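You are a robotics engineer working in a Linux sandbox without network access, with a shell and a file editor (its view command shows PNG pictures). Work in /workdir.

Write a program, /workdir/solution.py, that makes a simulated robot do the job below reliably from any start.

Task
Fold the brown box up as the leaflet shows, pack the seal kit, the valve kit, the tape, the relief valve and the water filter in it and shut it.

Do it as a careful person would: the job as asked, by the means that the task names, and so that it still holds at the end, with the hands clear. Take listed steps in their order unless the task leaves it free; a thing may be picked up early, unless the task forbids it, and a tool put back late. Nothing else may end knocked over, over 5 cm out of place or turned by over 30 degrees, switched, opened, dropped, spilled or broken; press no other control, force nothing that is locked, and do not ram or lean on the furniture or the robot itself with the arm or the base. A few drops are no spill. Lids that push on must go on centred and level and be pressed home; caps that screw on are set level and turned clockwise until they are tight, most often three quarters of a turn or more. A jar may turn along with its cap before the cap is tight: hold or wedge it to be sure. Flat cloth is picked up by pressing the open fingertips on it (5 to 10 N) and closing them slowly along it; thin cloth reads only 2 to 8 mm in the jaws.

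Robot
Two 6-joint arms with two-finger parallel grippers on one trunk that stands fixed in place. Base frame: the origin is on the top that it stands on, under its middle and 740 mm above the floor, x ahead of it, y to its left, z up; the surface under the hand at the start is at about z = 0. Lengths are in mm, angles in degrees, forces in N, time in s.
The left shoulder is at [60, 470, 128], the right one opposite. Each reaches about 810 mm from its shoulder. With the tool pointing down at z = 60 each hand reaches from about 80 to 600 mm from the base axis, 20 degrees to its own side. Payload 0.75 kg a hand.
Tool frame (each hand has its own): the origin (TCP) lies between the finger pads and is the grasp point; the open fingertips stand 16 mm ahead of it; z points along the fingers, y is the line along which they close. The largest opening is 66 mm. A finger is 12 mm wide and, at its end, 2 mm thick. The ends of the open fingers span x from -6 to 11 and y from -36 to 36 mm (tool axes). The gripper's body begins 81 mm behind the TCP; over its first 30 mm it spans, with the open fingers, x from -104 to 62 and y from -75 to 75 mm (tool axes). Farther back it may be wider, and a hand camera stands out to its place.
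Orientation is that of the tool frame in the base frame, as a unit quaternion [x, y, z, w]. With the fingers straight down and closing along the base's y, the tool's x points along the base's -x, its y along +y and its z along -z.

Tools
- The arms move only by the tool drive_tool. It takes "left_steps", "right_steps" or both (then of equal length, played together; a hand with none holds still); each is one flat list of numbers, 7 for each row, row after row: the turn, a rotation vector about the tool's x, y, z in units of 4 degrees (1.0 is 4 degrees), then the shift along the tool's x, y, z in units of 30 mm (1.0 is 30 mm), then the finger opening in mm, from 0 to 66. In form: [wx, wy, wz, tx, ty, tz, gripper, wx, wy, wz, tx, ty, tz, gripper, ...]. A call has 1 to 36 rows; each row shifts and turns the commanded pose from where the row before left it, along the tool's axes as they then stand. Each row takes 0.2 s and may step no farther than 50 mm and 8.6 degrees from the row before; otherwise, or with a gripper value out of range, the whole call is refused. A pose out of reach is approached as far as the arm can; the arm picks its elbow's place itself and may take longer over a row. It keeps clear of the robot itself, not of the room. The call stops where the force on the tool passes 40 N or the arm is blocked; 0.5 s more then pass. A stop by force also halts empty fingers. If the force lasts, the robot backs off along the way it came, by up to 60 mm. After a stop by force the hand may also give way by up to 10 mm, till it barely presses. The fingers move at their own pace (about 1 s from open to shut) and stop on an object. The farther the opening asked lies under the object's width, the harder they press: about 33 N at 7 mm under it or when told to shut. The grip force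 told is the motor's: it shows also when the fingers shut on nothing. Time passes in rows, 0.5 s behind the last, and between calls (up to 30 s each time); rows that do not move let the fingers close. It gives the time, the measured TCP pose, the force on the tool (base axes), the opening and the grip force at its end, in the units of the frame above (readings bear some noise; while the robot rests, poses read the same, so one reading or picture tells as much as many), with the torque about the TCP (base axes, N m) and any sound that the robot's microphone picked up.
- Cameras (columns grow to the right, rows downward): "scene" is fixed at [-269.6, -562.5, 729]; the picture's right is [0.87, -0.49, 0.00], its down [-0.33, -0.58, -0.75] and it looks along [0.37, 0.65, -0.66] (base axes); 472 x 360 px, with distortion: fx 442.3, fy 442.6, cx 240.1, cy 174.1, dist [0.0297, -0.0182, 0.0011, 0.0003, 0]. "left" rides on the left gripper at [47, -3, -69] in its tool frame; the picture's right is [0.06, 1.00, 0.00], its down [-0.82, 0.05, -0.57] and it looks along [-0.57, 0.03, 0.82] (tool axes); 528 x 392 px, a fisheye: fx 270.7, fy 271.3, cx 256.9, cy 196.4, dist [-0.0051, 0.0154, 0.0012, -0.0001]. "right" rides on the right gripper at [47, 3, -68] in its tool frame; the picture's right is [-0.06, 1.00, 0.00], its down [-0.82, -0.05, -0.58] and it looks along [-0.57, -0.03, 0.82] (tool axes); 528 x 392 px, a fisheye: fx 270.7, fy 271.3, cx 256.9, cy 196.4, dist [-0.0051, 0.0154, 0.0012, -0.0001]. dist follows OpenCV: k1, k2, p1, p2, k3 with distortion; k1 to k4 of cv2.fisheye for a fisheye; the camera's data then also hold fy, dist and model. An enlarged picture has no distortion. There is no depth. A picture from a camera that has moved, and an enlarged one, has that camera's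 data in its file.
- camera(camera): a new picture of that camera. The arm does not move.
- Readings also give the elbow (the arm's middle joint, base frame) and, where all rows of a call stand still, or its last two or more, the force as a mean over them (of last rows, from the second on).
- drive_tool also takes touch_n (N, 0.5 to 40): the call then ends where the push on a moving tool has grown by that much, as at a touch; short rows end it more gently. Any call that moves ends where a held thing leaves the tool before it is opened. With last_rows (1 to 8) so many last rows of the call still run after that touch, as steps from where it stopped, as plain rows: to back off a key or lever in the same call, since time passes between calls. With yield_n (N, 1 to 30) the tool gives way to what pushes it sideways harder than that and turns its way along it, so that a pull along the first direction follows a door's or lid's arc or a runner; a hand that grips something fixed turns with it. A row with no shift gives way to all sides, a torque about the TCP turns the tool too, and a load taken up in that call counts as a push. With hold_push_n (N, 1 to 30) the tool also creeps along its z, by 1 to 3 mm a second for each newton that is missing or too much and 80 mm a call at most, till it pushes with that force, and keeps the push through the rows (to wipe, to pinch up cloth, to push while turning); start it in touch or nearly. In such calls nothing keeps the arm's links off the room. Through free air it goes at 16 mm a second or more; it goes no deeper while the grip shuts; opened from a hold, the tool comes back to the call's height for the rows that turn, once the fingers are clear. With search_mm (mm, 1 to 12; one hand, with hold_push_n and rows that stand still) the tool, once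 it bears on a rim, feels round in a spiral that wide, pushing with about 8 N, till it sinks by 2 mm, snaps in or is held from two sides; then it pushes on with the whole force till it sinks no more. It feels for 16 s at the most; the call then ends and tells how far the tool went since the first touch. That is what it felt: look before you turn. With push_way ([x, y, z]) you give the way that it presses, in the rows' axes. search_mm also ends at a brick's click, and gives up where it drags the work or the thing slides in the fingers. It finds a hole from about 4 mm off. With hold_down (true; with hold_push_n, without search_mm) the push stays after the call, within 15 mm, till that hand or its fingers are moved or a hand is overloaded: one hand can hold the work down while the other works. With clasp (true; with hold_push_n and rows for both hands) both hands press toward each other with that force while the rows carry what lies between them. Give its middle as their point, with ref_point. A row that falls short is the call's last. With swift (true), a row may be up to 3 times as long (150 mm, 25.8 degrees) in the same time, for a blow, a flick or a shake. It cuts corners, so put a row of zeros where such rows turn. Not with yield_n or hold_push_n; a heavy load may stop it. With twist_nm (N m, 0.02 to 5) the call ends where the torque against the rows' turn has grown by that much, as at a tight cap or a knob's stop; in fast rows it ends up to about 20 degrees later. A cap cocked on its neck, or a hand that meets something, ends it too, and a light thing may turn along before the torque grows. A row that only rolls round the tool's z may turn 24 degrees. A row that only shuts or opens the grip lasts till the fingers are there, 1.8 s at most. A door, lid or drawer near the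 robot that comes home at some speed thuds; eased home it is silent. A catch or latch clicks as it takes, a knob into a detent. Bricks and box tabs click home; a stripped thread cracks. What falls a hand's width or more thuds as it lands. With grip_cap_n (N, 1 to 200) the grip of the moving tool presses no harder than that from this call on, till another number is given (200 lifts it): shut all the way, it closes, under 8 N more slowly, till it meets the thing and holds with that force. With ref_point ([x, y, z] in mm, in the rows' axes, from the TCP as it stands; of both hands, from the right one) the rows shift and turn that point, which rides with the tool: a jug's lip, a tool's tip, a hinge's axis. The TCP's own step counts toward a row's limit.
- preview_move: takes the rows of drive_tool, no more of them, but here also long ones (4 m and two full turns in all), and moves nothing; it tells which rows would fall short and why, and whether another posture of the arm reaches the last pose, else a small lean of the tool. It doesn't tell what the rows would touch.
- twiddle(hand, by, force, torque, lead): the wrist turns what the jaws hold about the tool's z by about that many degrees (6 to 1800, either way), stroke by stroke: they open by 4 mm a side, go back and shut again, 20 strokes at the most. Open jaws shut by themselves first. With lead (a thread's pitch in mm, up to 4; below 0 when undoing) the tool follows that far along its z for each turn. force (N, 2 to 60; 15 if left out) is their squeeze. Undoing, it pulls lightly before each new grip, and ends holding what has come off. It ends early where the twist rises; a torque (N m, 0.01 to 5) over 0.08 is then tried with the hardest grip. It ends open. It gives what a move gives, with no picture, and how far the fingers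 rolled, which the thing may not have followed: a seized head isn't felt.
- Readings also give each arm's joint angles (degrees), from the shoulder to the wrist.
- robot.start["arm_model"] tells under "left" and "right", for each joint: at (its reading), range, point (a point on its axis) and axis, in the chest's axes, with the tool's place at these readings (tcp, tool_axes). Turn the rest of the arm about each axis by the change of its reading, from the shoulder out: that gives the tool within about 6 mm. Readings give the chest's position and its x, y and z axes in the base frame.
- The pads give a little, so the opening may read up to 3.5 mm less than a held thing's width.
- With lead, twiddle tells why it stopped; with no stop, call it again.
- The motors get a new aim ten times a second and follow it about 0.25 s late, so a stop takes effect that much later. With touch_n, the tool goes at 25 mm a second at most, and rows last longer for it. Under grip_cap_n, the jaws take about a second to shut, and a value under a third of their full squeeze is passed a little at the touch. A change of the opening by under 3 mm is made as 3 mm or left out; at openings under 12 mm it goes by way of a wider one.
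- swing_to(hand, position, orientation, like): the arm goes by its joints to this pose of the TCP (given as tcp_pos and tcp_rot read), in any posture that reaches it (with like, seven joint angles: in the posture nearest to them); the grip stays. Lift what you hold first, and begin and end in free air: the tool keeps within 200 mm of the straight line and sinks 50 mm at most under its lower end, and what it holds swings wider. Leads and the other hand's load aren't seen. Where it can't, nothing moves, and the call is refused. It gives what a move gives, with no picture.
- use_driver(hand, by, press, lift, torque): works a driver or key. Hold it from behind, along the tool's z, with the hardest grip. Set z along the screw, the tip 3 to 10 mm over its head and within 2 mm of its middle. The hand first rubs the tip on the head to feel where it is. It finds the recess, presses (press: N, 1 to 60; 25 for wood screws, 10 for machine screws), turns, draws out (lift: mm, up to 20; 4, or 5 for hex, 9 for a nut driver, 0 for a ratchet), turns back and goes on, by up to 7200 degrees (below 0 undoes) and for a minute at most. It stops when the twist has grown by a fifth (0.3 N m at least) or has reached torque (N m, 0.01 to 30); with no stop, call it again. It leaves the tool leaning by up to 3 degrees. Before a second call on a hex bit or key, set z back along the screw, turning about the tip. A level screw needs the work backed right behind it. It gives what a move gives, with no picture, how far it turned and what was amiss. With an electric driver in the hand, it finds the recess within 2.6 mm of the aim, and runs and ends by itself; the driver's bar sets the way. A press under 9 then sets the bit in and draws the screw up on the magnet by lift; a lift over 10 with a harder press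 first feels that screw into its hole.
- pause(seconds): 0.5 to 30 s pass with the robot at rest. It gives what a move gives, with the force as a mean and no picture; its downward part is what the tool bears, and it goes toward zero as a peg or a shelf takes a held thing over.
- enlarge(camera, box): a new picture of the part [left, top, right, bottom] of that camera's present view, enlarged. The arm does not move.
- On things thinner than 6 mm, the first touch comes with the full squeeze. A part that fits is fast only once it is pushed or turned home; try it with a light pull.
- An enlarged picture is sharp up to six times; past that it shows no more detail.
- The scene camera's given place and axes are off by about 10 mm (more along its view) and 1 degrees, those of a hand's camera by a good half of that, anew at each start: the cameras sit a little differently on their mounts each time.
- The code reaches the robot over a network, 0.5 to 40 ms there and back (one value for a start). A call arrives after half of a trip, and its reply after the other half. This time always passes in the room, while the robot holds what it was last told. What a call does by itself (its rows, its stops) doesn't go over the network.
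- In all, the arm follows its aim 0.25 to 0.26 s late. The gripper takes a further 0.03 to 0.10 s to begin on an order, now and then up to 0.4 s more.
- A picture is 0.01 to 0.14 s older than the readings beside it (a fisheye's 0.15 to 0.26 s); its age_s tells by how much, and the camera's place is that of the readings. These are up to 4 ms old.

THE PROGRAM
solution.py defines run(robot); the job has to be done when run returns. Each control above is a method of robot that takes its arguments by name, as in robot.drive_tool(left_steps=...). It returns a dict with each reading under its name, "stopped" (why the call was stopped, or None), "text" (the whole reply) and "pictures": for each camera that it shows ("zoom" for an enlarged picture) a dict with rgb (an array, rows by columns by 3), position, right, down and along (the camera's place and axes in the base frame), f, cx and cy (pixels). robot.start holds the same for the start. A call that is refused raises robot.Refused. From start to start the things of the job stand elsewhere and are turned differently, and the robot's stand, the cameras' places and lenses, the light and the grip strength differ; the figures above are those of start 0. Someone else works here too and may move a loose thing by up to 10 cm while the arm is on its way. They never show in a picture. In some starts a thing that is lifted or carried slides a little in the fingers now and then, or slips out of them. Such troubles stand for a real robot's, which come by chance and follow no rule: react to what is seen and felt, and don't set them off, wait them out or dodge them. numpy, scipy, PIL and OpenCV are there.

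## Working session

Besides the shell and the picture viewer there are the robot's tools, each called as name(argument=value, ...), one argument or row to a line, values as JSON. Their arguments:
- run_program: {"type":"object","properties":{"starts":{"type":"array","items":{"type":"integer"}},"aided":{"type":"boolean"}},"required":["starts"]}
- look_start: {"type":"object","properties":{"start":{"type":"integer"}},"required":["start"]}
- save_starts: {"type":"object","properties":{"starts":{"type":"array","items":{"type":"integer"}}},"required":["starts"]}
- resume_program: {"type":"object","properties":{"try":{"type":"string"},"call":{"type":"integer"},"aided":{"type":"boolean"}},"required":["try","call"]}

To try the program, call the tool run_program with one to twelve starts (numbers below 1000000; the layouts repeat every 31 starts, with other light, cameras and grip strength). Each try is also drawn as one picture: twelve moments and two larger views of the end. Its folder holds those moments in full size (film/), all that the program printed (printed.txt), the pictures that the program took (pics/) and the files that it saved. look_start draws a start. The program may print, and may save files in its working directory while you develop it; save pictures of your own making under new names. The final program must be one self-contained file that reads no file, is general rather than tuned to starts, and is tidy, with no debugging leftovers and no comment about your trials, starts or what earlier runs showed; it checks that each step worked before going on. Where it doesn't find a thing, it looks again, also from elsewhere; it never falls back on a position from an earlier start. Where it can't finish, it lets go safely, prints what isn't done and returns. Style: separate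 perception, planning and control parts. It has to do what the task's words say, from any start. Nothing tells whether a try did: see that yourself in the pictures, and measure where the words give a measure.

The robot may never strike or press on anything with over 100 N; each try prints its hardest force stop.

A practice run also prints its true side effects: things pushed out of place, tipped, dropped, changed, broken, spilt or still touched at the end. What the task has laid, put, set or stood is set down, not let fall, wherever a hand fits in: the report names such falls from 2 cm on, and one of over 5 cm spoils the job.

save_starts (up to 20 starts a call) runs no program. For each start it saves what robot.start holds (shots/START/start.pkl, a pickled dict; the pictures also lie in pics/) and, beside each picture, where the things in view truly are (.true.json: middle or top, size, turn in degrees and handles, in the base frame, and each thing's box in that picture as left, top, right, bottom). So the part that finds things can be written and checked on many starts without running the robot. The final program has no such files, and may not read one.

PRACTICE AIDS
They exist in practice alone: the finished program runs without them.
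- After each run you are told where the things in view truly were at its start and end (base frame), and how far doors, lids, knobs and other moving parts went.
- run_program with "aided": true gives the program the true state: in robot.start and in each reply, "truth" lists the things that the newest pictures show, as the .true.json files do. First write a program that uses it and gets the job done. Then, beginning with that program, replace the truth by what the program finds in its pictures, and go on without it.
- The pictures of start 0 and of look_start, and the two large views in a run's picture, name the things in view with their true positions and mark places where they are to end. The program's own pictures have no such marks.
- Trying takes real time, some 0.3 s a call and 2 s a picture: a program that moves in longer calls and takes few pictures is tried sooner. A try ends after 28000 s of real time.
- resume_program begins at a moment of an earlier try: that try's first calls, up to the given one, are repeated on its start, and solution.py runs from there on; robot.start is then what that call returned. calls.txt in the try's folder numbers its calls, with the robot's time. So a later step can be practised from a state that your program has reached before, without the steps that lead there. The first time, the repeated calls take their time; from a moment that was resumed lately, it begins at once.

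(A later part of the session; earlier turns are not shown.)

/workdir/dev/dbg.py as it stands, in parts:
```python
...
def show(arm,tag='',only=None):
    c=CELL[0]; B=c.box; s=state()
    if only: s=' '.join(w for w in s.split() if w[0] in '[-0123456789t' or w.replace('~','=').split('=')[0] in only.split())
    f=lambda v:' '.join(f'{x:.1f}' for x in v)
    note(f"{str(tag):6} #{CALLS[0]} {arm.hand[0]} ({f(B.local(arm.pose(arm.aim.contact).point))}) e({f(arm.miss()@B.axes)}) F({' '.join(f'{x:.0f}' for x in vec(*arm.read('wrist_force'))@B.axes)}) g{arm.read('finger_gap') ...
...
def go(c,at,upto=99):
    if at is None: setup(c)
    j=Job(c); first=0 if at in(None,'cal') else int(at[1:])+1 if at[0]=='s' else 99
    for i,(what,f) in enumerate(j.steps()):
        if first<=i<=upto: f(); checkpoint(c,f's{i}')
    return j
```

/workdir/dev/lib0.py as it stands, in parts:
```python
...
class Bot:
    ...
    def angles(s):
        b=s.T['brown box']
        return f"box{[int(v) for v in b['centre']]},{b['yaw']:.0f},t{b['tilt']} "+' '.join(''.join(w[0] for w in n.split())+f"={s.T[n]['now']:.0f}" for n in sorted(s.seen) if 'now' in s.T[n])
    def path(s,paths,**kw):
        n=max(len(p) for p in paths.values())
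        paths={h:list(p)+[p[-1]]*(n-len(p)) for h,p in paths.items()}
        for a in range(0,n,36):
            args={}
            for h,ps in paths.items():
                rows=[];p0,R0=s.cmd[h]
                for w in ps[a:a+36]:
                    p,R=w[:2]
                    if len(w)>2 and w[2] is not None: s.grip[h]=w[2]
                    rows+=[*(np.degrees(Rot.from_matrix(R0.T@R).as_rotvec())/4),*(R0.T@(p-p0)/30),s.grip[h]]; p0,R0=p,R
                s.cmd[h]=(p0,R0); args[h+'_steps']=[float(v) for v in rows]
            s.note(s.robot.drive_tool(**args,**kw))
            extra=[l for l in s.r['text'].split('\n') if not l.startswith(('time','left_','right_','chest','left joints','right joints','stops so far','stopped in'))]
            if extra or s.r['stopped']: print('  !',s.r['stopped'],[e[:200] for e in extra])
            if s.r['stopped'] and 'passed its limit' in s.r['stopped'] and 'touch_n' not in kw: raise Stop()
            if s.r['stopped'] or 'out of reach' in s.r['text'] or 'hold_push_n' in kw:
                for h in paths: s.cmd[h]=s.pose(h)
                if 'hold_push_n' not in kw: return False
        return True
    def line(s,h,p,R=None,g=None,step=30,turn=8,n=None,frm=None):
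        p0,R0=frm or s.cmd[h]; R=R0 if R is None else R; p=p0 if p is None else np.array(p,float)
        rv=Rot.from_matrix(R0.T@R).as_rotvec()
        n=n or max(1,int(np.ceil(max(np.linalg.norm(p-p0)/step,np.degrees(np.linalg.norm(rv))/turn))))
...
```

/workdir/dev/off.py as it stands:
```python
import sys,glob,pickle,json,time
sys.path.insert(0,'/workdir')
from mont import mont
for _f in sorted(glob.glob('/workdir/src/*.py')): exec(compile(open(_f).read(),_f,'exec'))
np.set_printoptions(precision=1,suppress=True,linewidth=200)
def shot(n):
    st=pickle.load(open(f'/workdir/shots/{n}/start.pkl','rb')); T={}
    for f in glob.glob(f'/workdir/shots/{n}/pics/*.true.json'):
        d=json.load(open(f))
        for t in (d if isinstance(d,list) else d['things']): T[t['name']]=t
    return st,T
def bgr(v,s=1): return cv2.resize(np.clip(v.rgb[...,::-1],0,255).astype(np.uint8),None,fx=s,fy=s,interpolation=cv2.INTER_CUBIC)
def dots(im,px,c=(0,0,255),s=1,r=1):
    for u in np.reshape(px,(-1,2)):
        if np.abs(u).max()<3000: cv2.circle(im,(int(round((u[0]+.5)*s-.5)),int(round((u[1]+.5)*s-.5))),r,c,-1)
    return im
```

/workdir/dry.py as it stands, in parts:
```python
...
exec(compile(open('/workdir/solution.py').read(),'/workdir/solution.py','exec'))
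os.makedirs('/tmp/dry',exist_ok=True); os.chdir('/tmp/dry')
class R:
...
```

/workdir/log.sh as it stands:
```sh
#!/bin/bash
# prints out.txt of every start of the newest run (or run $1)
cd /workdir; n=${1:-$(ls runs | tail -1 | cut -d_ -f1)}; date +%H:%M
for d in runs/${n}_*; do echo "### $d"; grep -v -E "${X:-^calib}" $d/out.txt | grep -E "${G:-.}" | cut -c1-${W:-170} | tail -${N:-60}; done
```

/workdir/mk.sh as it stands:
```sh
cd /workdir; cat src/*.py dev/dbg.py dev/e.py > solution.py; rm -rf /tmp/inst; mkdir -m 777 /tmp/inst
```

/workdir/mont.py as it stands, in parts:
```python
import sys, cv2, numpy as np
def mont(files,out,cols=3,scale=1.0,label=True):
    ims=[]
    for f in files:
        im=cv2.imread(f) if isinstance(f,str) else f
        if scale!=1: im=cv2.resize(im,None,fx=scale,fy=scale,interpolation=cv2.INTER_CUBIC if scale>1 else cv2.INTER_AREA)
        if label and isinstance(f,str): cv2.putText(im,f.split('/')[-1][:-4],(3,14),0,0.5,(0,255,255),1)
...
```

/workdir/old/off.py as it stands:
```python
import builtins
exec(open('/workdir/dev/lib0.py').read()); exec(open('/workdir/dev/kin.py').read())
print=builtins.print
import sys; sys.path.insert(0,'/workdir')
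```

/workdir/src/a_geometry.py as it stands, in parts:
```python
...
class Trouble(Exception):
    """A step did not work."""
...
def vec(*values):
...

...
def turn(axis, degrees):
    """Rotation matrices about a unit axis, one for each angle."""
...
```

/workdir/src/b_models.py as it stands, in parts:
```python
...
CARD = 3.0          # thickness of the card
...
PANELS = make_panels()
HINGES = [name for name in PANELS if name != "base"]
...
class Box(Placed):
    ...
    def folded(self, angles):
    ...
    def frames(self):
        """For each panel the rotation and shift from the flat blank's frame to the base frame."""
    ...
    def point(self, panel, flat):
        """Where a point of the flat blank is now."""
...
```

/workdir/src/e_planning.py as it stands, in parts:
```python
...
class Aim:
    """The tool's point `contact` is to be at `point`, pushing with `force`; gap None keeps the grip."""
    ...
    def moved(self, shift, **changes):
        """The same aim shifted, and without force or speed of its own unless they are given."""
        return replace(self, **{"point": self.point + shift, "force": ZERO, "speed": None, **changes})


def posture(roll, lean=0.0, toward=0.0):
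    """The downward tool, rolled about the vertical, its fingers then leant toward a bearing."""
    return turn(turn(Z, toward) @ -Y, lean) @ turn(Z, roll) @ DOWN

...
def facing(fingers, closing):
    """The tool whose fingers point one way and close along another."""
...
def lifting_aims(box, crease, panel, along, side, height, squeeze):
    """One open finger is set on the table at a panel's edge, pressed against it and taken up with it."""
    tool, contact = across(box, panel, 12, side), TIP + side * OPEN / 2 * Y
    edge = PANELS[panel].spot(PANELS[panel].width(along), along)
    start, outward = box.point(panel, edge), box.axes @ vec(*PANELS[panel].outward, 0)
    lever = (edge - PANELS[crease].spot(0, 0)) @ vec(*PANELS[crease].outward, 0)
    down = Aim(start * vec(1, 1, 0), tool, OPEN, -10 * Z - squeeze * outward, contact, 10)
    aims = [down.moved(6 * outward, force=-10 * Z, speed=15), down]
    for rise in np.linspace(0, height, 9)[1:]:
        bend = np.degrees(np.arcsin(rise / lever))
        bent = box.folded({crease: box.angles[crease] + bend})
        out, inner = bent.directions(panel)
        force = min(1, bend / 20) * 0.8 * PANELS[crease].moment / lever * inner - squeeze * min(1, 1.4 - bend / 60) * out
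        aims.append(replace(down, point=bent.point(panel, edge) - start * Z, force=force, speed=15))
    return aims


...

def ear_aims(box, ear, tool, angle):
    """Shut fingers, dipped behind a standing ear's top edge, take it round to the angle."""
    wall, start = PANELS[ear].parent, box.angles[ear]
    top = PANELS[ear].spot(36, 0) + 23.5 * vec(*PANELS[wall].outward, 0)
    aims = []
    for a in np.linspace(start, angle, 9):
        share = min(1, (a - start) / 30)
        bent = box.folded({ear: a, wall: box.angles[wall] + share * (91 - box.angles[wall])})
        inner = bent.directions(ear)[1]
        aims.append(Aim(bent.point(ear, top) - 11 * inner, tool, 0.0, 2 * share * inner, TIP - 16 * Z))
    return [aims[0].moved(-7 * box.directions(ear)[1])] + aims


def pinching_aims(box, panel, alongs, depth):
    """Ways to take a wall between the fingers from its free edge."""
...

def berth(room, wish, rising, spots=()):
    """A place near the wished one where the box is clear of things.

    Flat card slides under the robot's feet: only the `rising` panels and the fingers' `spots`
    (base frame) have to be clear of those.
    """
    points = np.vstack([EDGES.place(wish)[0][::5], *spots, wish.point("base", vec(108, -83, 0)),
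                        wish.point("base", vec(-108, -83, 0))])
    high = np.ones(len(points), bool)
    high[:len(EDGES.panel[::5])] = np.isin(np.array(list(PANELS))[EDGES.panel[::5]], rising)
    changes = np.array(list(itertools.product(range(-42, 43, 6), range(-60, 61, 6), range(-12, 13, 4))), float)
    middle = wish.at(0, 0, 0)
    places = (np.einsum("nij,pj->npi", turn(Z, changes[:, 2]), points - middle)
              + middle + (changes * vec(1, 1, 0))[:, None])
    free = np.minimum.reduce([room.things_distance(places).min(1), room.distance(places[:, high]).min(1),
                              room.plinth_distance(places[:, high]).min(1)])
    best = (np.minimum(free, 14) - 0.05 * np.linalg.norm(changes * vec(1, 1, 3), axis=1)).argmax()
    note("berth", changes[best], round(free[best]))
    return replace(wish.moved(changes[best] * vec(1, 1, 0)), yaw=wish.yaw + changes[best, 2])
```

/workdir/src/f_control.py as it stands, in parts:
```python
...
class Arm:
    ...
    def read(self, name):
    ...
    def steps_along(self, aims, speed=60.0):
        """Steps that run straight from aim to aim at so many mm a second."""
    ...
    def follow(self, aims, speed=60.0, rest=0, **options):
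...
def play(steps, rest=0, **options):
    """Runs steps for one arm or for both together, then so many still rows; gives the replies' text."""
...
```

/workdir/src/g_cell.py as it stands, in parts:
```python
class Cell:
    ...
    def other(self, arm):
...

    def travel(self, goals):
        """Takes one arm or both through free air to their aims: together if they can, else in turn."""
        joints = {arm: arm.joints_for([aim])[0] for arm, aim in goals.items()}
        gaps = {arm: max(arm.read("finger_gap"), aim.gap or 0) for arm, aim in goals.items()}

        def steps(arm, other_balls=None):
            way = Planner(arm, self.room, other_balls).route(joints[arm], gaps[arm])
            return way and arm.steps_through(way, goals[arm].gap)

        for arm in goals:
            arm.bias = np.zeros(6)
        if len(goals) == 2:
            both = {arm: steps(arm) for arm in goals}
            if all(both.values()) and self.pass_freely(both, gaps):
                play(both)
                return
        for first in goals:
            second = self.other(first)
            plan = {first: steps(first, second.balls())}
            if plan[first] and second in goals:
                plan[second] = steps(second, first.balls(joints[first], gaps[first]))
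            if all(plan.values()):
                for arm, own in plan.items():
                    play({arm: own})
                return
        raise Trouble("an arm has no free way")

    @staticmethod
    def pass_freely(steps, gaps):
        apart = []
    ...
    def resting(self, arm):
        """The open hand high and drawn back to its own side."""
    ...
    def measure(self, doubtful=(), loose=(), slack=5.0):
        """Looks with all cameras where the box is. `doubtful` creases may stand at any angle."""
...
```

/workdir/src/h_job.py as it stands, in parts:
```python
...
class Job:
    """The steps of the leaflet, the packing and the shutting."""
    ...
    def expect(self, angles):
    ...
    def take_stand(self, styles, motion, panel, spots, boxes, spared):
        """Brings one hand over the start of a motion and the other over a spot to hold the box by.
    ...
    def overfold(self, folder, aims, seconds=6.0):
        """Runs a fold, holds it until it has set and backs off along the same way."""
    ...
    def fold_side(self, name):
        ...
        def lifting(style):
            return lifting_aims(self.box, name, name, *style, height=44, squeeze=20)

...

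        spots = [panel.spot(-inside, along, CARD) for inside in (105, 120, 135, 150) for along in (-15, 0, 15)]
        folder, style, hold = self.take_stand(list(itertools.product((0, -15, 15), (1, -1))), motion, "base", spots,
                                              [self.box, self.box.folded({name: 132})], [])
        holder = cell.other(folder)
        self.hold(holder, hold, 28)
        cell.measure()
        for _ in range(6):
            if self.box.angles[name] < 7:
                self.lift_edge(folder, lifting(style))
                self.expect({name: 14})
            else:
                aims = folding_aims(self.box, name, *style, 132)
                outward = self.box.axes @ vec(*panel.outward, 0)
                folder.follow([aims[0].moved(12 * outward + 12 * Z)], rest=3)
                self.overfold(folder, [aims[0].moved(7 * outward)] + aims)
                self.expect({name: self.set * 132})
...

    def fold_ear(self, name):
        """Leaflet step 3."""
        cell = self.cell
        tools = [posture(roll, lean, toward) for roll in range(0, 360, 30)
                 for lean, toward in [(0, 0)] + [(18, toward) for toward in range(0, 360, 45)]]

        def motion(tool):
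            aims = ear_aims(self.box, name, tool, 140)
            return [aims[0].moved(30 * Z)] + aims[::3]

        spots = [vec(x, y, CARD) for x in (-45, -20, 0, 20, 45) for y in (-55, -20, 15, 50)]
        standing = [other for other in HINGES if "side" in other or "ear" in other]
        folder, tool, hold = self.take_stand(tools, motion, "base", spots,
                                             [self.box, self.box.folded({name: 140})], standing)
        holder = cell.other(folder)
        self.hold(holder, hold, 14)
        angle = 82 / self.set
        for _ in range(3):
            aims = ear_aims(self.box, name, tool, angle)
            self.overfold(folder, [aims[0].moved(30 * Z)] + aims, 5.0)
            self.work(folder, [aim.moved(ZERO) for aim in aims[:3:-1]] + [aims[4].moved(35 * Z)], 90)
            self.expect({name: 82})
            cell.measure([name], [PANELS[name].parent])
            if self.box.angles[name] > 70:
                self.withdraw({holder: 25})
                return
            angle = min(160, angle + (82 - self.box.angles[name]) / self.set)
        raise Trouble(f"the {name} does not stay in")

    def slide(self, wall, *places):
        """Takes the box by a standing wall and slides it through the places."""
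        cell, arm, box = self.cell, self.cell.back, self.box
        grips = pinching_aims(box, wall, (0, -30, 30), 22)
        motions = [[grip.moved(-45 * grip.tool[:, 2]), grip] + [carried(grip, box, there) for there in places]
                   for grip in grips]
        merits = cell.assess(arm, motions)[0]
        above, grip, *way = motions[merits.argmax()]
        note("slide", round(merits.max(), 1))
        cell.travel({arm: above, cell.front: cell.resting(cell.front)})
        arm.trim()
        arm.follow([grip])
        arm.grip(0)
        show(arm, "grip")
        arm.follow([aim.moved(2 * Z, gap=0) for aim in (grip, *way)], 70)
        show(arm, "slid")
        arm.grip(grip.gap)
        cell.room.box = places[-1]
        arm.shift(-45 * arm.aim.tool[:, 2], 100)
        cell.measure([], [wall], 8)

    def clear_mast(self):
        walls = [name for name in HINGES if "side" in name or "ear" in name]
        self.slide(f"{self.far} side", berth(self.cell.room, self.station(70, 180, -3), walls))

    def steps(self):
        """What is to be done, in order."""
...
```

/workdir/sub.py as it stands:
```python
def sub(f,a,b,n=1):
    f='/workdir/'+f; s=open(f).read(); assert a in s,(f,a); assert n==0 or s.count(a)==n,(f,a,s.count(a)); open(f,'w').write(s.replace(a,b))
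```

```bash
cd /workdir && X='^pair' W=150 ./log.sh
```

```text
11:05
### runs/032_start19
calib [103, 228, 131, 49, 92, 271, 93, 210, 52, 26] 0.16
CHECKPOINT cal call 30 t 58.3 [91 188 1] 
meas #36 t67 [-0.5  0.6  1. ]
down   #37 l (167.8 -15.7 0.2) e(2.0 -0.7 0.2) F(-1 1 9) g66 [91 187 0] 
push   #38 l (159.3 -17.9 0.4) e(-0.4 -2.9 0.1) F(19 -4 -3) g66 [90 187 1] 
lift   #39 l (124.9 -17.0 41.9) e(-12.8 -2.0 -2.9) F(4 -6 -1) g66 [91 186 0] rs=9
meas #44 t76 [0.4 0.7 1. ] rs 8/9
over   #46 l (84.6 -16.8 31.2) e(3.2 -1.8 -0.5) F(8 -5 0) g0 [91 186 0] rs=130
held   #48 l (81.8 -16.4 30.8) e(0.4 -1.4 -0.9) F(7 -5 -1) g0 [91 186 0] rs=133
meas #53 t93 [0.4 0.5 1. ] rs 77/78
CHECKPOINT s0 call 55 t 95.9 [91 187 1] rs=78
berth [0. 0. 0.] 21
slide 17.6
grip   #59 l (114.3 26.2 30.4) e(1.0 -3.8 -1.6) F(1 -2 5) g2 [92 187 1] rs=77
slid   #60 l (99.9 11.0 33.5) e(1.7 -5.1 -0.5) F(-3 7 0) g2 [76 180 -4 t1] rs=77
meas #66 t109 [0.5 0.  0.9] rs 77/77
CHECKPOINT s1 call 67 t 109.9 [75 180 -4] rs=77
meas #73 t119 [0.1 0.3 0.9]
down   #74 l (-167.4 -16.0 2.5) e(-1.6 -1.0 2.5) F(-2 2 20) g65 [75 179 -4] rs=77
push   #75 l (-157.6 -15.1 2.2) e(2.1 -0.1 -0.3) F(-18 -6 0) g66 [75 178 -4] rs=77
lift   #76 l (-125.7 -18.1 47.7) e(12.1 -3.1 0.5) F(-3 -6 -2) g66 [75 178 -4] rs=77 ls=8
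meas #81 t128 [0.  0.  0.5] ls 8/8
over   #83 l (-81.9 -15.6 30.7) e(-0.5 -0.6 -0.9) F(-5 -2 4) g0 [76 178 -4] rs=77 ls=132 lfe=-8
held   #84 l (-80.8 -15.5 30.0) e(0.5 -0.5 -1.7) F(-5 -1 2) g0 [76 178 -4] rs=77 ls=134 lfe=-8
meas #89 t144 [-0.6  0.6  0.4] ls 72/78
  BAD {'left side': 77.8}
CHECKPOINT s2 call 91 t 147.1 [76 180 -4] rs=77 ls=78 lfe=-1
over   #94 l (-78.0 -62.5 54.0) e(-4.6 -4.4 2.0) F(-4 -11 1) g0 [117 194 -16] rim=1 rs=77 ls=93 lfe=34
held   #96 l (-78.3 -60.8 53.7) e(-5.0 -2.6 1.7) F(-5 -10 4) g0 [117 194 -16] rim=1 rs=77 ls=93 lfe=36
meas #101 t167 [-40.3 -14.4  11.6] lfe 76/18 ls 82/78
  BAD {'left front ear': 18.1}
over   #102 l (-81.4 -47.8 53.2) e(0.1 1.1 1.1) F(-1 -8 -0) g0 [118 193 -18] rim=1 rs=77 ls=68 lfe=97
held   #103 l (-81.6 -46.6 53.1) e(-0.0 2.3 1.0) F(-1 -6 -1) g0 [118 193 -18] rim=1 rs=77 ls=67 lfe=102
meas #108 t180 [-35.8 -15.   13.9] lfe 76/58 ls 84/77
  BAD {'left front ear': 57.7, 'left side': 76.6}
over   #109 l (-79.7 -46.8 50.0) e(1.9 2.1 -2.1) F(-1 -8 -0) g0 [117 193 -18] rim=1 rs=77 ls=66 lbe=1 lfe=115
held   #111 l (-82.5 -49.3 52.1) e(-1.0 -0.4 -0.0) F(2 3 0) g0 [117 193 -18] rim=1 rs=77 ls=64 lbe=2 lfe=102
meas #116 t193 [-30.2  -9.   13.5] lfe 88/61 ls 80/74
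  BAD {'left front ear': 60.8}
EXC fold_ear:1453 < go:1589 < exp:1592 < run:1558 <run_path>.Trouble: the left front ear does not stay in
real 459 cpu 9 [117 193 -18] rim=1 rs=77 ls=74 lbe~1 lfe=61
### runs/032_start2
calib [112, 153, 132, 82, 164, 202, 19, 196, 52, 232] 0.19
CHECKPOINT cal call 28 t 55.7 [186 -96 -165] 
meas #35 t68 [-0.2  0.3  0. ]
down   #36 r (-165.6 15.7 -7.8) e(0.1 0.7 -7.8) F(-0 1 2) g66 [186 -96 -165] 
push   #37 r (-162.3 14.1 -9.2) e(-2.6 -0.9 -7.2) F(-30 -9 -9) g66 [190 -94 -165] 
lift   #38 r (-130.9 13.0 34.6) e(6.8 -2.0 -8.0) F(-11 -6 -3) g66 [190 -94 -165] ls=64
meas #43 t77 [0.1 0.3 0. ] ls 30/30
over   #45 r (-81.5 12.3 29.5) e(-0.1 -2.7 -2.1) F(-10 -6 -0) g0 [190 -94 -165] ls=134
held   #47 r (-83.9 11.8 32.5) e(-2.6 -3.2 0.8) F(-1 1 -0) g0 [190 -94 -165] ls=128
meas #52 t93 [0.  0.7 0. ] ls 73/74
CHECKPOINT s0 call 54 t 96.4 [190 -94 -165] ls=74
berth [0. 0. 0.] 21
slide 17.7
grip   #57 r (-116.5 -3.8 30.9) e(-1.0 -3.8 -0.6) F(0 0 7) g2 [191 -94 -165] ls=72
slid   #58 r (22.7 78.7 33.6) e(-0.1 0.8 0.2) F(-5 -4 -2) g2 [74 -187 -177 t1] front=1 back=-1 ls=74
meas #64 t109 [-0.1  0.7  0.3] ls 74/74
CHECKPOINT s1 call 65 t 110.5 [73 -187 -177] front=1 ls=74
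meas #71 t120 [-0.3  1.1  0.4]
down   #72 r (165.9 -16.6 2.8) e(0.2 -1.6 2.8) F(0 4 19) g66 [73 -187 -177] front=1 rfe=1 ls=74
push   #73 r (159.1 -16.0 2.6) e(-0.7 -1.0 -0.2) F(18 -5 -2) g66 [73 -186 -177] front=1 rfe=1 ls=74
lift   #74 r (127.6 -18.0 44.7) e(-10.1 -3.0 -2.7) F(2 -4 -3) g66 [71 -186 -177] rs=7 rfe=1 ls=74
meas #79 t129 [-0.2  1.4  0.4] rs 6/7
down   #80 r (166.7 -17.0 2.6) e(1.1 -2.0 2.6) F(-3 4 20) g65 [71 -186 -177] rs=7 rfe=1 ls=74
push   #81 r (157.5 -17.0 2.8) e(-2.1 -2.0 0.2) F(20 -7 0) g66 [71 -186 -177] rs=7 rfe=1 ls=74
lift   #82 r (129.3 -16.0 42.6) e(-3.5 -1.0 -2.0) F(7 -7 -0) g66 [71 -186 -177] rs=64 rfe=1 ls=74
meas #87 t140 [0.2 1.4 0.4] rs 27/29
over   #89 r (83.1 -15.4 30.1) e(1.7 -0.4 -1.5) F(5 -2 4) g0 [71 -186 -177] rs=134 ls=74
held   #91 r (82.3 -16.1 30.9) e(0.9 -1.1 -0.7) F(3 5 2) g0 [71 -186 -177] rs=134 ls=74
meas #96 t155 [0.3 1.3 0.4] rs 78/79
CHECKPOINT s2 call 98 t 158.6 [71 -188 -177] rs=78 ls=74
over   #101 r (84.6 -59.7 55.6) e(11.2 -1.5 3.7) F(4 -7 0) g0 [98 -192 -174] front=-2 rim=2 back=1 rs=105 rfe=13 ls=73
held   #103 r (80.5 -58.7 50.3) e(7.1 -0.5 -1.7) F(7 -1 1) g0 [102 -192 -173 t1] front=-3 rim=2 back=1 rs=108 rfe=12 ls=73
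meas #108 t178 [-24.9   1.4  -1.9] rfe 25/3 rs 79/79
  BAD {'right front ear': 3.2}
over   #109 r (74.5 -49.5 49.5) e(-7.1 -0.6 -2.5) F(0 -6 -2) g0 [102 -191 -173] rim=1 rs=68 rfe=158 ls=73
held   #111 r (81.8 -47.3 51.3) e(0.3 1.6 -0.8) F(0 -4 -2) g0 [102 -191 -173] rim=1 rs=61 rfe=158 ls=73
meas #116 t194 [-13.5  -0.5   0. ] rfe 72/93 rs 80/63
  BAD {'right front ear': 92.6, 'right side': 63.0}
CHECKPOINT s3 call 118 t 196.2 [101 -191 -173] rim=1 rs=63 rfe=93 ls=73
over   #122 r (74.4 55.1 51.6) e(1.0 -3.1 -0.4) F(-2 5 0) g0 [101 -190 -173] rim=1 rs=77 rbe=151 rfe=93 ls=73
held   #124 r (74.4 58.9 53.1) e(1.0 0.7 1.2) F(0 -4 0) g0 [101 -190 -173] rim=1 rs=72 rbe=139 rfe=93 ls=73
meas #129 t216 [ 0.2  1.2 -0.3] rbe 79/79 rs 69/71
CHECKPOINT s4 call 131 t 219.1 [101 -190 -173] rim=1 rs=71 rbe=79 rfe=93 ls=73
over   #134 r (-75.9 58.6 51.1) e(-2.5 0.5 -0.8) F(1 6 1) g0 [89 -172 -175] front=1 rim=1 rs=71 rbe~79 rfe=92 ls=126 lbe=1 lfe=-1
held   #136 r (-73.9 55.4 52.9) e(-0.5 -2.8 1.0) F(-1 2 -2) g0 [89 -172 -175] front=1 rim=1 rs=71 rbe=78 rfe=92 ls=126 lbe=1 lfe=-1
meas #141 t239 [ 1.  -8.8  0.3] lbe 24/1 ls 73/127
  BAD {'left back ear': 0.7, 'left side': 127.1}
over   #142 r (-80.8 46.9 53.5) e(0.7 -2.0 1.4) F(3 4 -0) g0 [89 -173 -176] front=1 rim=1 rs=71 rbe~78 rfe=92 ls=130 lfe=-1
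held   #144 r (-82.3 49.8 51.2) e(-0.7 0.9 -0.9) F(-2 -4 -0) g0 [89 -173 -176] front=1 rim=1 rs=71 rbe~78 rfe=92 ls=130 lfe=-1
meas #149 t253 [ 0.3  0.8 -0.1] lbe 36/3 ls 126/77
  BAD {'left back ear': 3.1, 'left side': 77.0}
over   #150 r (-84.1 48.7 51.7) e(-2.6 -0.2 -0.3) F(-0 5 -0) g0 [81 -159 -180] front=1 rim=1 rs=71 rbe~78 rfe=92 ls=126 lbe=1 lfe=-1
held   #152 r (-81.2 47.7 53.9) e(0.3 -1.2 1.8) F(-1 -2 -2) g0 [81 -159 -180] front=1 rim=1 rs=71 rbe~78 rfe=92 ls=126 lbe=1 lfe=-1
meas #157 t269 [  0.3 -11.    0.3] lbe 32/1 ls 77/126
  BAD {'left back ear': 0.9, 'left side': 125.5}
EXC fold_ear:1453 < go:1589 < exp:1592 < run:1558 <run_path>.Trouble: the left back ear does not stay in
real 653 cpu 13 [81 -160 179] front=1 rim=1 rs=71 rbe~78 rfe=92 ls=126 lbe=1 lfe=-1
### runs/032_start4
calib [61, 212, 150, 195, 96, 183, 31, 118] 0.27
CHECKPOINT cal call 24 t 47.6 [56 180 6] 
meas #30 t56 [-0.8 -1.8 -0.1]
down   #31 l (167.2 14.9 2.9) e(1.5 -0.1 2.9) F(0 5 23) g65 [56 179 6] 
push   #32 l (158.2 14.4 3.0) e(-1.5 -0.6 0.1) F(19 -6 0) g66 [56 178 6] 
lift   #33 l (128.4 14.8 45.2) e(-9.4 -0.2 -2.3) F(1 0 -4) g66 [55 178 6] rs=8
meas #38 t65 [-0.  -1.5  0.1] rs 7/8
over   #40 l (81.7 14.9 31.0) e(0.4 -0.1 -0.7) F(4 -1 5) g0 [55 178 6] rs=133
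held   #41 l (80.7 14.9 30.4) e(-0.6 -0.1 -1.3) F(5 -1 5) g0 [55 178 6] rs=135 rbe=-1 rfe=-1
meas #46 t82 [ 0.4 -1.4  0.2] rs 81/78
CHECKPOINT s0 call 48 t 84.5 [55 179 6] rs=78 rbe=-1 rfe=-1
berth [0. 0. 0.] 21
slide 17.4
grip   #52 l (111.3 -0.7 30.9) e(-0.2 -0.7 -1.4) F(1 -0 6) g2 [55 179 6] rs=78 rbe=-1 rfe=-1
slid   #53 l (133.9 -17.8 33.8) e(1.7 -1.9 -0.5) F(-2 6 -1) g2 [81 183 -3 t1] rs=79 rbe=-1 rfe=-1
meas #59 t99 [ 0.5 -2.1 -0.4] rs 77/78
CHECKPOINT s1 call 60 t 100.1 [80 183 -3] rs=78 rbe=-1 rfe=-1
meas #66 t108 [-1.  -0.9 -0.6]
down   #67 l (-166.1 -14.4 0.2) e(-0.3 0.6 0.2) F(1 2 11) g66 [80 180 -3] rs=78 rbe=-1 rfe=-1
push   #68 l (-159.0 -14.4 0.6) e(0.8 0.6 0.4) F(-19 -4 1) g66 [80 180 -3] rs=78 rbe=-1 rfe=-1
lift   #69 l (-126.7 -17.0 45.5) e(11.1 -2.0 0.7) F(-2 -5 -1) g66 [80 180 -3] rs=78 rbe=-1 rfe=-1 ls=21
meas #74 t118 [-1.2 -1.4 -0.8] ls 22/21
over   #76 l (-82.6 -13.9 32.1) e(-1.3 1.1 0.4) F(-5 -1 4) g0 [80 180 -3] rs=78 rbe=-1 rfe=-1 ls=130 lfe=-11
held   #77 l (-81.5 -13.9 31.3) e(-0.2 1.1 -0.4) F(-4 -2 3) g0 [80 180 -3] rs=78 rbe=-1 rfe=-1 ls=133 lfe=-12
meas #82 t133 [ 0.  -1.5 -0.6] ls 77/77
CHECKPOINT s2 call 84 t 136.3 [80 182 -3] rs=78 rbe=-1 rfe=-1 ls=77 lfe=-1
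over   #87 l (-75.6 -60.9 55.8) e(-2.2 -2.7 3.9) F(-0 -7 2) g0 [88 185 -7] rs=78 rbe~-1 rfe=-1 ls=92 lfe=130
held   #89 l (-75.3 -60.6 55.4) e(-1.9 -2.4 3.5) F(0 0 14) g0 [88 185 -7] rs=78 rbe~-1 rfe=-1 ls=93 lfe=131
meas #94 t156 [ 0.4 -2.   0.2] lfe -0/76 ls 77/77
  BAD {'left front ear': 76.1}
CHECKPOINT s3 call 96 t 158.8 [88 185 -7] rs=78 rbe=-1 rfe=-1 ls=77 lfe=76
  ! ['stopped in row 15 (left hand): the force on the tool passed its limit at 40 N (the readings are from after the stop); the commanded pose is now 
EXC play:1159 < work:1363 < overfold:1383 < fold_ear:1445 < go:1589 < exp:1592 < run:1558 <run_path>.Trouble: stopped in row 15 (left hand): the force
real 397 cpu 11 [91 178 -5] rs=78 rbe~-1 rfe=-1 ls=91 lbe=93 lfe=76
```

```bash
cd /workdir && ls runs/032_start2/pics | tail -20 | tr '\n' ' '; ls runs/032_start2/film | tr '\n' ' '; sed -n 132,136p runs/032_start2/calls.txt | cut -c1-200; python3 mont.py view/a.png 3 1 $(ls runs/032_start2/pics/*.png | tail -9)
```

```text
155_zoom.json 155_zoom.png 167_left.json 167_left.png 168_right.json 168_right.png 169_zoom.json 169_zoom.png 176_left.json 176_left.png 177_right.json 177_right.png 178_zoom.json 178_zoom.png 185_left.json 185_left.png 186_right.json 186_right.png 187_zoom.json 187_zoom.png 00_0s.png 01_19s.png 02_41s.png 03_55s.png 04_75s.png 05_95s.png 06_106s.png 07_137s.png 08_164s.png 09_195s.png 10_230s.png 11_269s.png 132 224.7 s drive_tool
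133 226.4 s drive_tool
134 229.9 s drive_tool
135 230.7 s drive_tool
136 236.2 s pause
```

View /workdir/view/a.png

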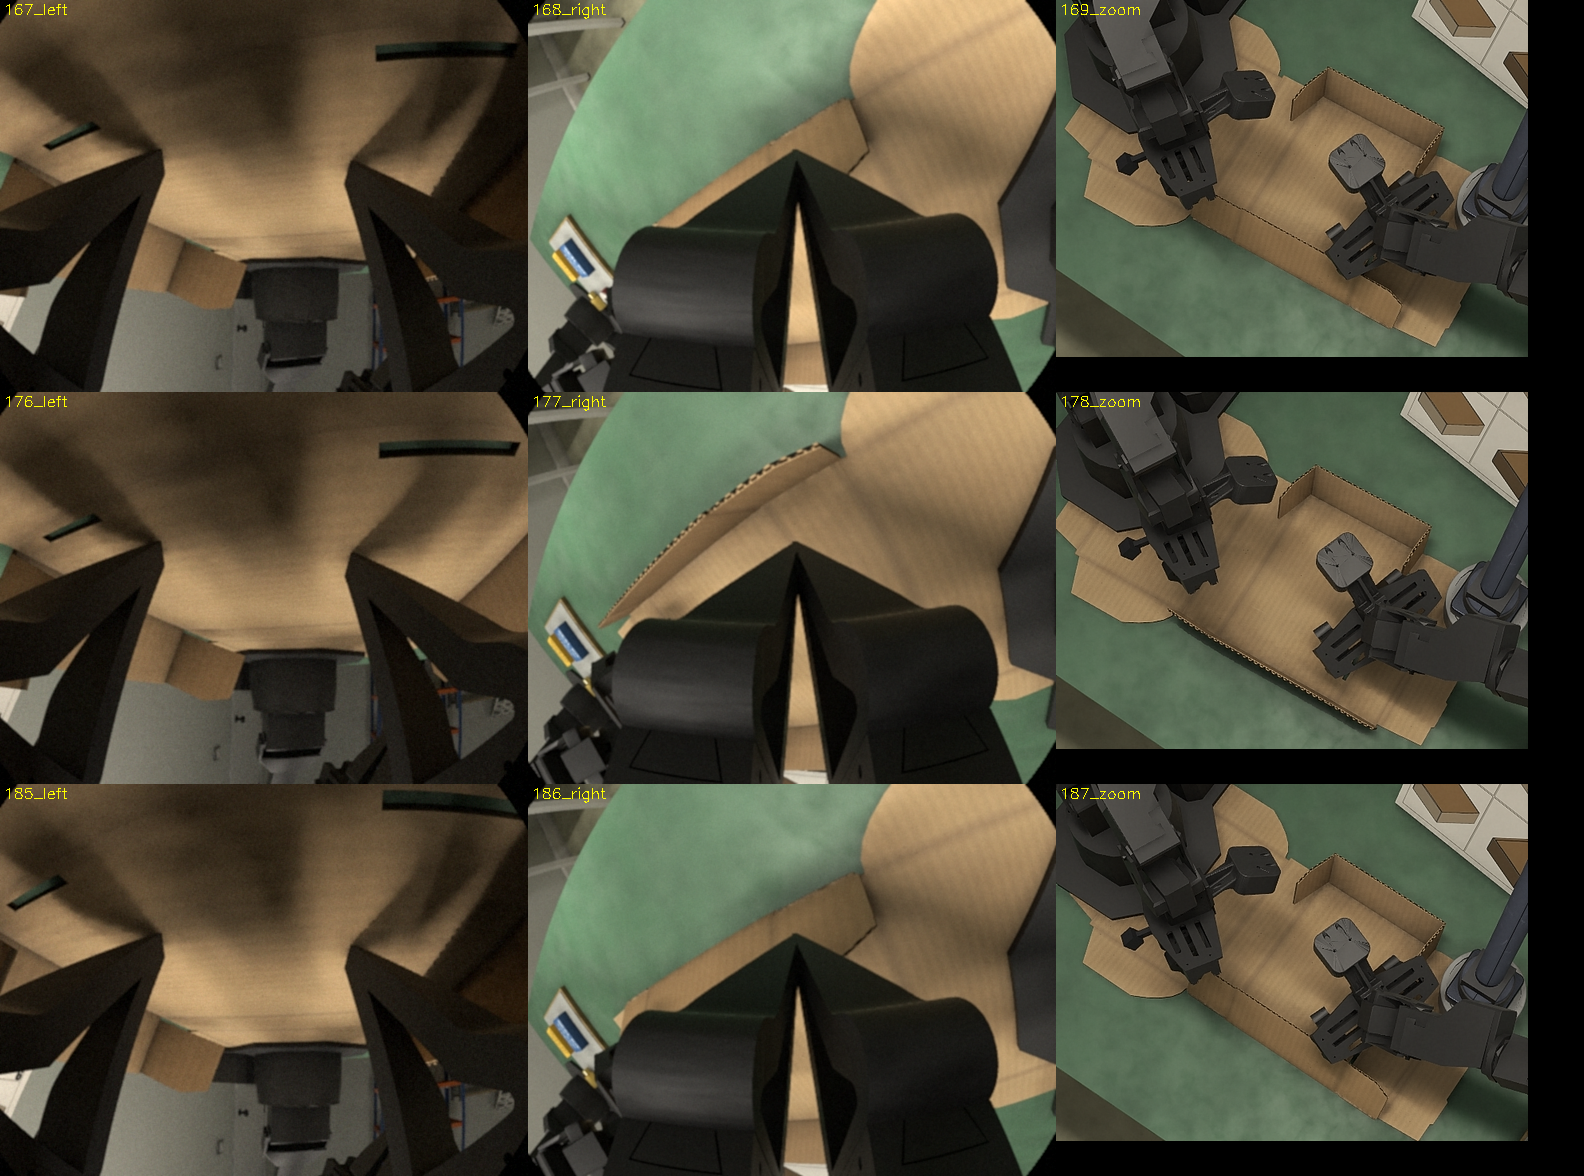

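```bash
cd /workdir
cat > /tmp/p.py <<'EOF'
exec(open('/workdir/sub.py').read())
s=open('src/e_planning.py').read()
a=s.index('def ear_aims('); b=s.index('def berth(')
s=s[:a]+'''def pinching_aims(box, panel, spots, inward, leans=(0, -15, 15, -30, 30)):
    """Ways to take a panel between the fingertips at one of the spots, coming in along `inward`."""
    rotation = box.frames[panel][0]
    return [Aim(box.point(panel, spot + CARD / 2 * Z), rotation @ facing(turn(Z, lean) @ inward, side * Z), 26.0)
            for spot, lean, side in itertools.product(spots, leans, (1, -1))]


def carried(aim, box, there, panel="base"):
    """The aim of a hand that holds a panel, once the box has got there."""
    (rotation, shift), (new_rotation, new_shift) = box.frames[panel], there.frames[panel]
    change = new_rotation @ rotation.T
    return Aim(change @ (aim.point - shift) + new_shift, change @ aim.tool, contact=aim.contact)


'''+s[b:]
open('src/e_planning.py','w').write(s)
s=open('src/h_job.py').read()
a=s.index('    def fold_ear('); b=s.index('    def slide(')
s=s[:a]+'''    def fold_ear(self, name):
        """Leaflet step 3."""
        cell, box, wall = self.cell, self.box, PANELS[name].parent
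        up = vec(*PANELS[wall].outward, 0)

        def turning(grip, angles):
            return [carried(grip, box, box.folded({name: angle, wall: 86}), name) for angle in angles]

        def motion(grip):
            return [grip.backed(40)] + turning(grip, np.linspace(box.angles[name], 140, 6))

        spots = [vec(x, y, CARD) for x in (-45, -20, 0, 20, 45) for y in (-55, -20, 15, 50)]
        standing = [other for other in HINGES if "side" in other or "ear" in other]
        grips = pinching_aims(box, name, [PANELS[name].spot(38, 0) + 2 * up], -up)
        folder, grip, hold = self.take_stand(grips, motion, "base", spots, [box, box.folded({name: 140})], standing)
        holder = cell.other(folder)
        self.hold(holder, hold, 10)
        folder.follow([grip])
        folder.grip(0)
        show(folder, "grip")
        self.overfold(folder, turning(grip, np.linspace(box.angles[name], 84 / self.set, 22)), 5.0)
        folder.follow(turning(grip, np.linspace(84 / self.set, 84, 10)))
        folder.grip(grip.gap)
        self.expect({name: 83})
        play({folder: folder.steps_along([folder.aim.backed(45)], 100),
              holder: holder.steps_along([hold, hold.moved(20 * Z)])})
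        cell.measure([name], [wall])

'''+s[b:]
s=s.replace('''        grips = pinching_aims(box, wall, (0, -30, 30), 22)
        motions = [[grip.moved(-45 * grip.tool[:, 2]), grip]''','''        grips = pinching_aims(box, wall, [PANELS[wall].spot(31, along) for along in (0, -30, 30)],
                              -vec(*PANELS[wall].outward, 0))
        motions = [[grip.backed(45), grip]''').replace('aim.moved(2 * Z, gap=0)','aim.moved(2 * Z, gap=None)')
open('src/h_job.py','w').write(s)
sub('src/e_planning.py','''"speed": None, **changes})
''','''"speed": None, **changes})

    def backed(self, by, **changes):
        """The same aim drawn back along the fingers."""
        return self.moved(-by * self.tool[:, 2], **changes)
''')
EOF
python3 /tmp/p.py; ./mk.sh; L=500 python3 dry.py 4
```

```text
== 4 CHECKPOINT cal 7
pair 16.4 16.5 16.2
CHECKPOINT s0 33
berth [0. 0. 0.] 21
slide 17.6
CHECKPOINT s1 42
pair 16.2 16.0 16.3
CHECKPOINT s2 74
pair 6.4 3.6 16.8
pair -107.5 -138.7 16.4
CHECKPOINT s3 94
pair 16.4 16.0 17.6
CHECKPOINT s4 112
pair 16.9 16.7 17.6
CHECKPOINT s5 136
pair 13.0 16.1 14.5
CHECKPOINT s6 157
real 8 cpu 9 [56 180 6] 
```

```bash
cd /workdir && sed -i 's/self.station(70, 180, -3)/self.station(150, 204, 0)/' src/h_job.py && ./mk.sh; cat > dryall.sh <<'EOF'
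#!/bin/bash
# dry-runs the given layouts (default all) and prints, per layout, the best pair merits, berths and any exception
cd /workdir; all=(${@:-$(seq 0 30)}); h=$(( (${#all[@]}+1)/2 ))
(D=a L=99999 python3 dry.py ${all[@]:0:$h} > /tmp/a.txt & D=b L=99999 python3 dry.py ${all[@]:$h} > /tmp/b.txt; wait)
cat /tmp/a.txt /tmp/b.txt | awk '/^==/{printf "\n%s:",$2} /^pair|^slide|^merit/{if($2<'${M:-11}')printf " %s@%s",$2,s} /^CHECK/{s=$2} /^berth/{if($NF<14)printf " b%s",$NF} /^EXC/{printf " %s",substr($0,1,200)}' | grep -v ':$'; echo
EOF
chmod +x dryall.sh; sed -i "s#os.makedirs('/tmp/dry',exist_ok=True); os.chdir('/tmp/dry')#_d='/tmp/dry'+os.environ.get('D',''); os.makedirs(_d,exist_ok=True); os.chdir(_d)#" dry.py; time ./dryall.sh
```

```text
3: -64.4@s5
12: 5.4@s0
14: 7.8@s0
17: -71.0@s5
19: 8.0@s6 -64.1@s6 -62.7@s5
21: 5.5@s0
22: -64.0@s6 9.3@s0
25: -87.7@s2 -70.7@s5
28: EXC travel:1198 < take_stand:1339 < fold_ear:1430 < go:1579 < exp:1582 < run:1548 Trouble: an arm has no free way

real	1m54.200s
user	3m27.128s
sys	0m15.676s
```

```bash
cd /workdir && cat > /tmp/p.py <<'EOF'
exec(open('/workdir/sub.py').read())
sub('src/g_cell.py','''    def travel(self, goals):
        """Takes one arm or both through free air to their aims: together if they can, else in turn."""
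''','''    def travel(self, goals):
        """Takes one arm or both through free air to their aims, by way of their rest if need be."""
        if not (self.try_travel(goals)
                or self.try_travel({arm: self.resting(arm) for arm in goals}) and self.try_travel(goals)):
            raise Trouble("an arm has no free way")

    def try_travel(self, goals):
        """Moves the arms together if they can, else in turn; tells whether there was a way."""
''')
sub('src/g_cell.py','''                play(both)
                return
''','''                play(both)
                return True
''')
sub('src/g_cell.py','''                return
        raise Trouble("an arm has no free way")

    @static''','''                return True
        return False

    @static''')
sub('src/h_job.py','if self.box.angles[name] < 7:','if self.box.angles[name] < 15:')
sub('src/e_planning.py','squeeze * min(1, 1.4 - bend / 60)','squeeze * min(1, 2 - bend / 40)')
sub('src/h_job.py','height=44, squeeze=20','height=38, squeeze=20')
EOF
python3 /tmp/p.py; ./mk.sh; ./dryall.sh 28 4
```

```text
28: EXC fold_side:1420 < go:1585 < exp:1588 < run:1554 Trouble: the right side does not stand
4: EXC fold_side:1420 < go:1585 < exp:1588 < run:1554 Trouble: the right side does not stand
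```

run_program(
  starts=[4,2],
  aided=true,
)

```text
start 4: the program ran to its end; ended at 45 s after 22 calls; force stops 0; side effects: none; picture: runs/033_start4/film.png
truly, at the start (base frame, mm): brown box middle [56.0, 180.0, 2.0], turned 6.0 degrees; seal kit middle [27.0, -151.0, 22.0], turned 3.0 degrees; brown box inside top [56.0, 182.0, 3.0], turned 6.0 degrees; valve kit middle [36.0, -251.0, 22.0], turned 8.0 degrees; tape middle [126.0, -142.0, 21.0], turned -85.0 degrees; relief valve middle [141.0, -241.0, 23.0], turned -85.0 degrees; water filter middle [221.0, -183.0, 23.0], turned 5.0 degrees; brown box right lid wing middle [154.0, 407.0, 2.0], turned to 0.0 degrees (shut 90.0, open 0.0); orange t-shirt middle [616.0, -284.0, 46.0], its own corners (two of the hem, then the upper outer ends) [[518.0, -241.0, 2.0], [550.0, -260.0, 1.0], [520.0, -324.0, 30.0], [520.0, -309.0, 4.0]], the middle of its top edge [675.0, -305.0, 79.0], 12% lying open; brown box right back ear middle [176.0, 302.0, 2.0], turned to 0.0 degrees (shut 90.0, open 0.0); spares board middle [116.0, -193.0, 6.0], turned -85.0 degrees; brown box right side middle [188.0, 195.0, 2.0], turned to 0.0 degrees (shut 90.0, open 0.0); box leaflet middle [450.0, 85.0, 133.0], turned -98.0 degrees; brown box lid middle [33.0, 390.0, 2.0], turned to 0.0 degrees (shut 90.0, open 0.0)
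truly, at the end (base frame, mm): brown box middle [56.0, 180.0, 2.0], turned 6.0 degrees; seal kit middle [27.0, -151.0, 22.0], turned 3.0 degrees; brown box inside top [56.0, 182.0, 3.0], turned 6.0 degrees; valve kit middle [36.0, -251.0, 22.0], turned 8.0 degrees; tape middle [126.0, -142.0, 21.0], turned -85.0 degrees; relief valve middle [141.0, -241.0, 23.0], turned -85.0 degrees; water filter middle [221.0, -183.0, 23.0], turned 5.0 degrees; brown box right side middle [188.0, 195.0, 2.0], turned to 0.0 degrees (shut 90.0, open 0.0); brown box right front ear middle [200.0, 88.0, 2.0], turned to -0.0 degrees (shut 90.0, open 0.0); brown box left front ear middle [-65.0, 59.0, 2.0], turned to -0.0 degrees (shut 90.0, open 0.0); brown box right back ear middle [176.0, 302.0, 2.0], turned to 0.0 degrees (shut 90.0, open 0.0); box leaflet middle [450.0, 85.0, 133.0], turned -98.0 degrees; brown box front wall middle [67.0, 73.0, 2.0], turned to -0.0 degrees (shut 90.0, open 0.0); brown box wall top middle [71.0, 43.0, 2.0], turned to -0.0 degrees (shut 90.0, open 0.0); brown box left side middle [-77.0, 166.0, 2.0], turned to 0.0 degrees (shut 90.0, open 0.0); brown box inner wall middle [74.0, 14.0, 2.0], turned to -0.0 degrees (shut 90.0, open 0.0)
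truly, parts that move: brown box right lid wing turns from 90 (shut) to 0 (open) degrees: 0 at the start, 0 to 0 on the way, 0 at the end; brown box right back ear turns from 90 (shut) to 0 (open) degrees: 0 at the start, 0 to 0 on the way, 0 at the end; brown box right side turns from 90 (shut) to 0 (open) degrees: 0 at the start, 0 to 0 on the way, 0 at the end; brown box lid turns from 90 (shut) to 0 (open) degrees: 0 at the start, 0 to 0 on the way, 0 at the end; brown box back wall turns from 90 (shut) to 0 (open) degrees: -0 at the start, -0 to -0 on the way, -0 at the end; brown box right front ear turns from 90 (shut) to 0 (open) degrees: -0 at the start, -0 to -0 on the way, -0 at the end; brown box front wall turns from 90 (shut) to 0 (open) degrees: -0 at the start, -0 to -0 on the way, -0 at the end; brown box wall top turns from 90 (shut) to 0 (open) degrees: -0 at the start, -0 to -0 on the way, -0 at the end

start 2: the program ran to its end; ended at 272 s after 152 calls; force stops 0; side effects: none; picture: runs/033_start2/film.png
truly, at the start (base frame, mm): brown box middle [186.0, -96.0, 2.0], turned -165.0 degrees; seal kit middle [210.0, 186.0, 22.0], turned 177.0 degrees; brown box inside top [186.0, -98.0, 3.0], turned -165.0 degrees; valve kit middle [212.0, 286.0, 22.0], turned -178.0 degrees; tape middle [110.0, 189.0, 21.0], turned 89.0 degrees; relief valve middle [107.0, 289.0, 23.0], turned 89.0 degrees; water filter middle [21.0, 241.0, 23.0], turned 179.0 degrees; brown box lid flap middle [265.0, -395.0, 2.0], turned to 0.0 degrees (shut 90.0, open 0.0); brown box left lid wing middle [359.0, -272.0, 2.0], turned to 0.0 degrees (shut 90.0, open 0.0); brown box lid middle [240.0, -300.0, 2.0], turned to -0.0 degrees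 (shut 90.0, open 0.0); brown box right lid wing middle [123.0, -335.0, 2.0], turned to 0.0 degrees (shut 90.0, open 0.0); brown box left back ear middle [342.0, -166.0, 2.0], turned to 0.0 degrees (shut 90.0, open 0.0); brown box back wall middle [214.0, -201.0, 2.0], turned to -0.0 degrees (shut 90.0, open 0.0); spares board middle [126.0, 239.0, 6.0], turned 89.0 degrees; brown box right back ear middle [85.0, -234.0, 2.0], turned to 0.0 degrees (shut 90.0, open 0.0)
truly, at the end (base frame, mm): brown box middle [153.0, -205.0, 2.0], turned 178.0 degrees; seal kit middle [210.0, 186.0, 22.0], turned 177.0 degrees; brown box inside top [153.0, -206.0, 3.0], turned 178.0 degrees; valve kit middle [212.0, 286.0, 22.0], turned -178.0 degrees; tape middle [110.0, 189.0, 21.0], turned 89.0 degrees; relief valve middle [107.0, 289.0, 23.0], turned 89.0 degrees; brown box left front ear middle [242.0, -126.0, 35.0], turned to 82.7 degrees (shut 90.0, open 0.0); brown box right back ear middle [67.0, -285.0, 33.0], turned to 81.5 degrees (shut 90.0, open 0.0); brown box back wall middle [150.0, -313.0, 2.0], turned to 0.0 degrees (shut 90.0, open 0.0); brown box right side middle [42.0, -201.0, 28.0], turned to 78.6 degrees (shut 90.0, open 0.0); brown box left side middle [267.0, -209.0, 27.0], turned to 74.4 degrees (shut 90.0, open 0.0); brown box left back ear middle [236.0, -289.0, 35.0], turned to 84.6 degrees (shut 90.0, open 0.0); brown box front wall middle [157.0, -97.0, 2.0], turned to 0.5 degrees (shut 90.0, open 0.0); brown box right front ear middle [73.0, -120.0, 33.0], turned to 81.6 degrees (shut 90.0, open 0.0); brown box wall top middle [158.0, -67.0, 2.0], turned to -0.0 degrees (shut 90.0, open 0.0); brown box inner wall middle [159.0, -37.0, 2.0],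 turned to -0.0 degrees (shut 90.0, open 0.0)
truly, parts that move: brown box lid flap turns from 90 (shut) to 0 (open) degrees: 0 at the start, 0 to 0 on the way, 0 at the end; brown box left lid wing turns from 90 (shut) to 0 (open) degrees: 0 at the start, 0 to 0 on the way, 0 at the end; brown box lid turns from 90 (shut) to 0 (open) degrees: -0 at the start, -0.2 to 0.1 on the way, 0 at the end; brown box right lid wing turns from 90 (shut) to 0 (open) degrees: 0 at the start, 0 to 0.1 on the way, 0.1 at the end; brown box left back ear turns from 90 (shut) to 0 (open) degrees: 0 at the start, -0.4 to 145.7 on the way, 84.6 at the end; brown box back wall turns from 90 (shut) to 0 (open) degrees: -0 at the start, -1.1 to 0.2 on the way, 0 at the end; brown box right back ear turns from 90 (shut) to 0 (open) degrees: 0 at the start, -0.5 to 139.5 on the way, 81.5 at the end; brown box inner wall turns from 90 (shut) to 0 (open) degrees: -0 at the start, -0 to -0 on the way, -0 at the end
```

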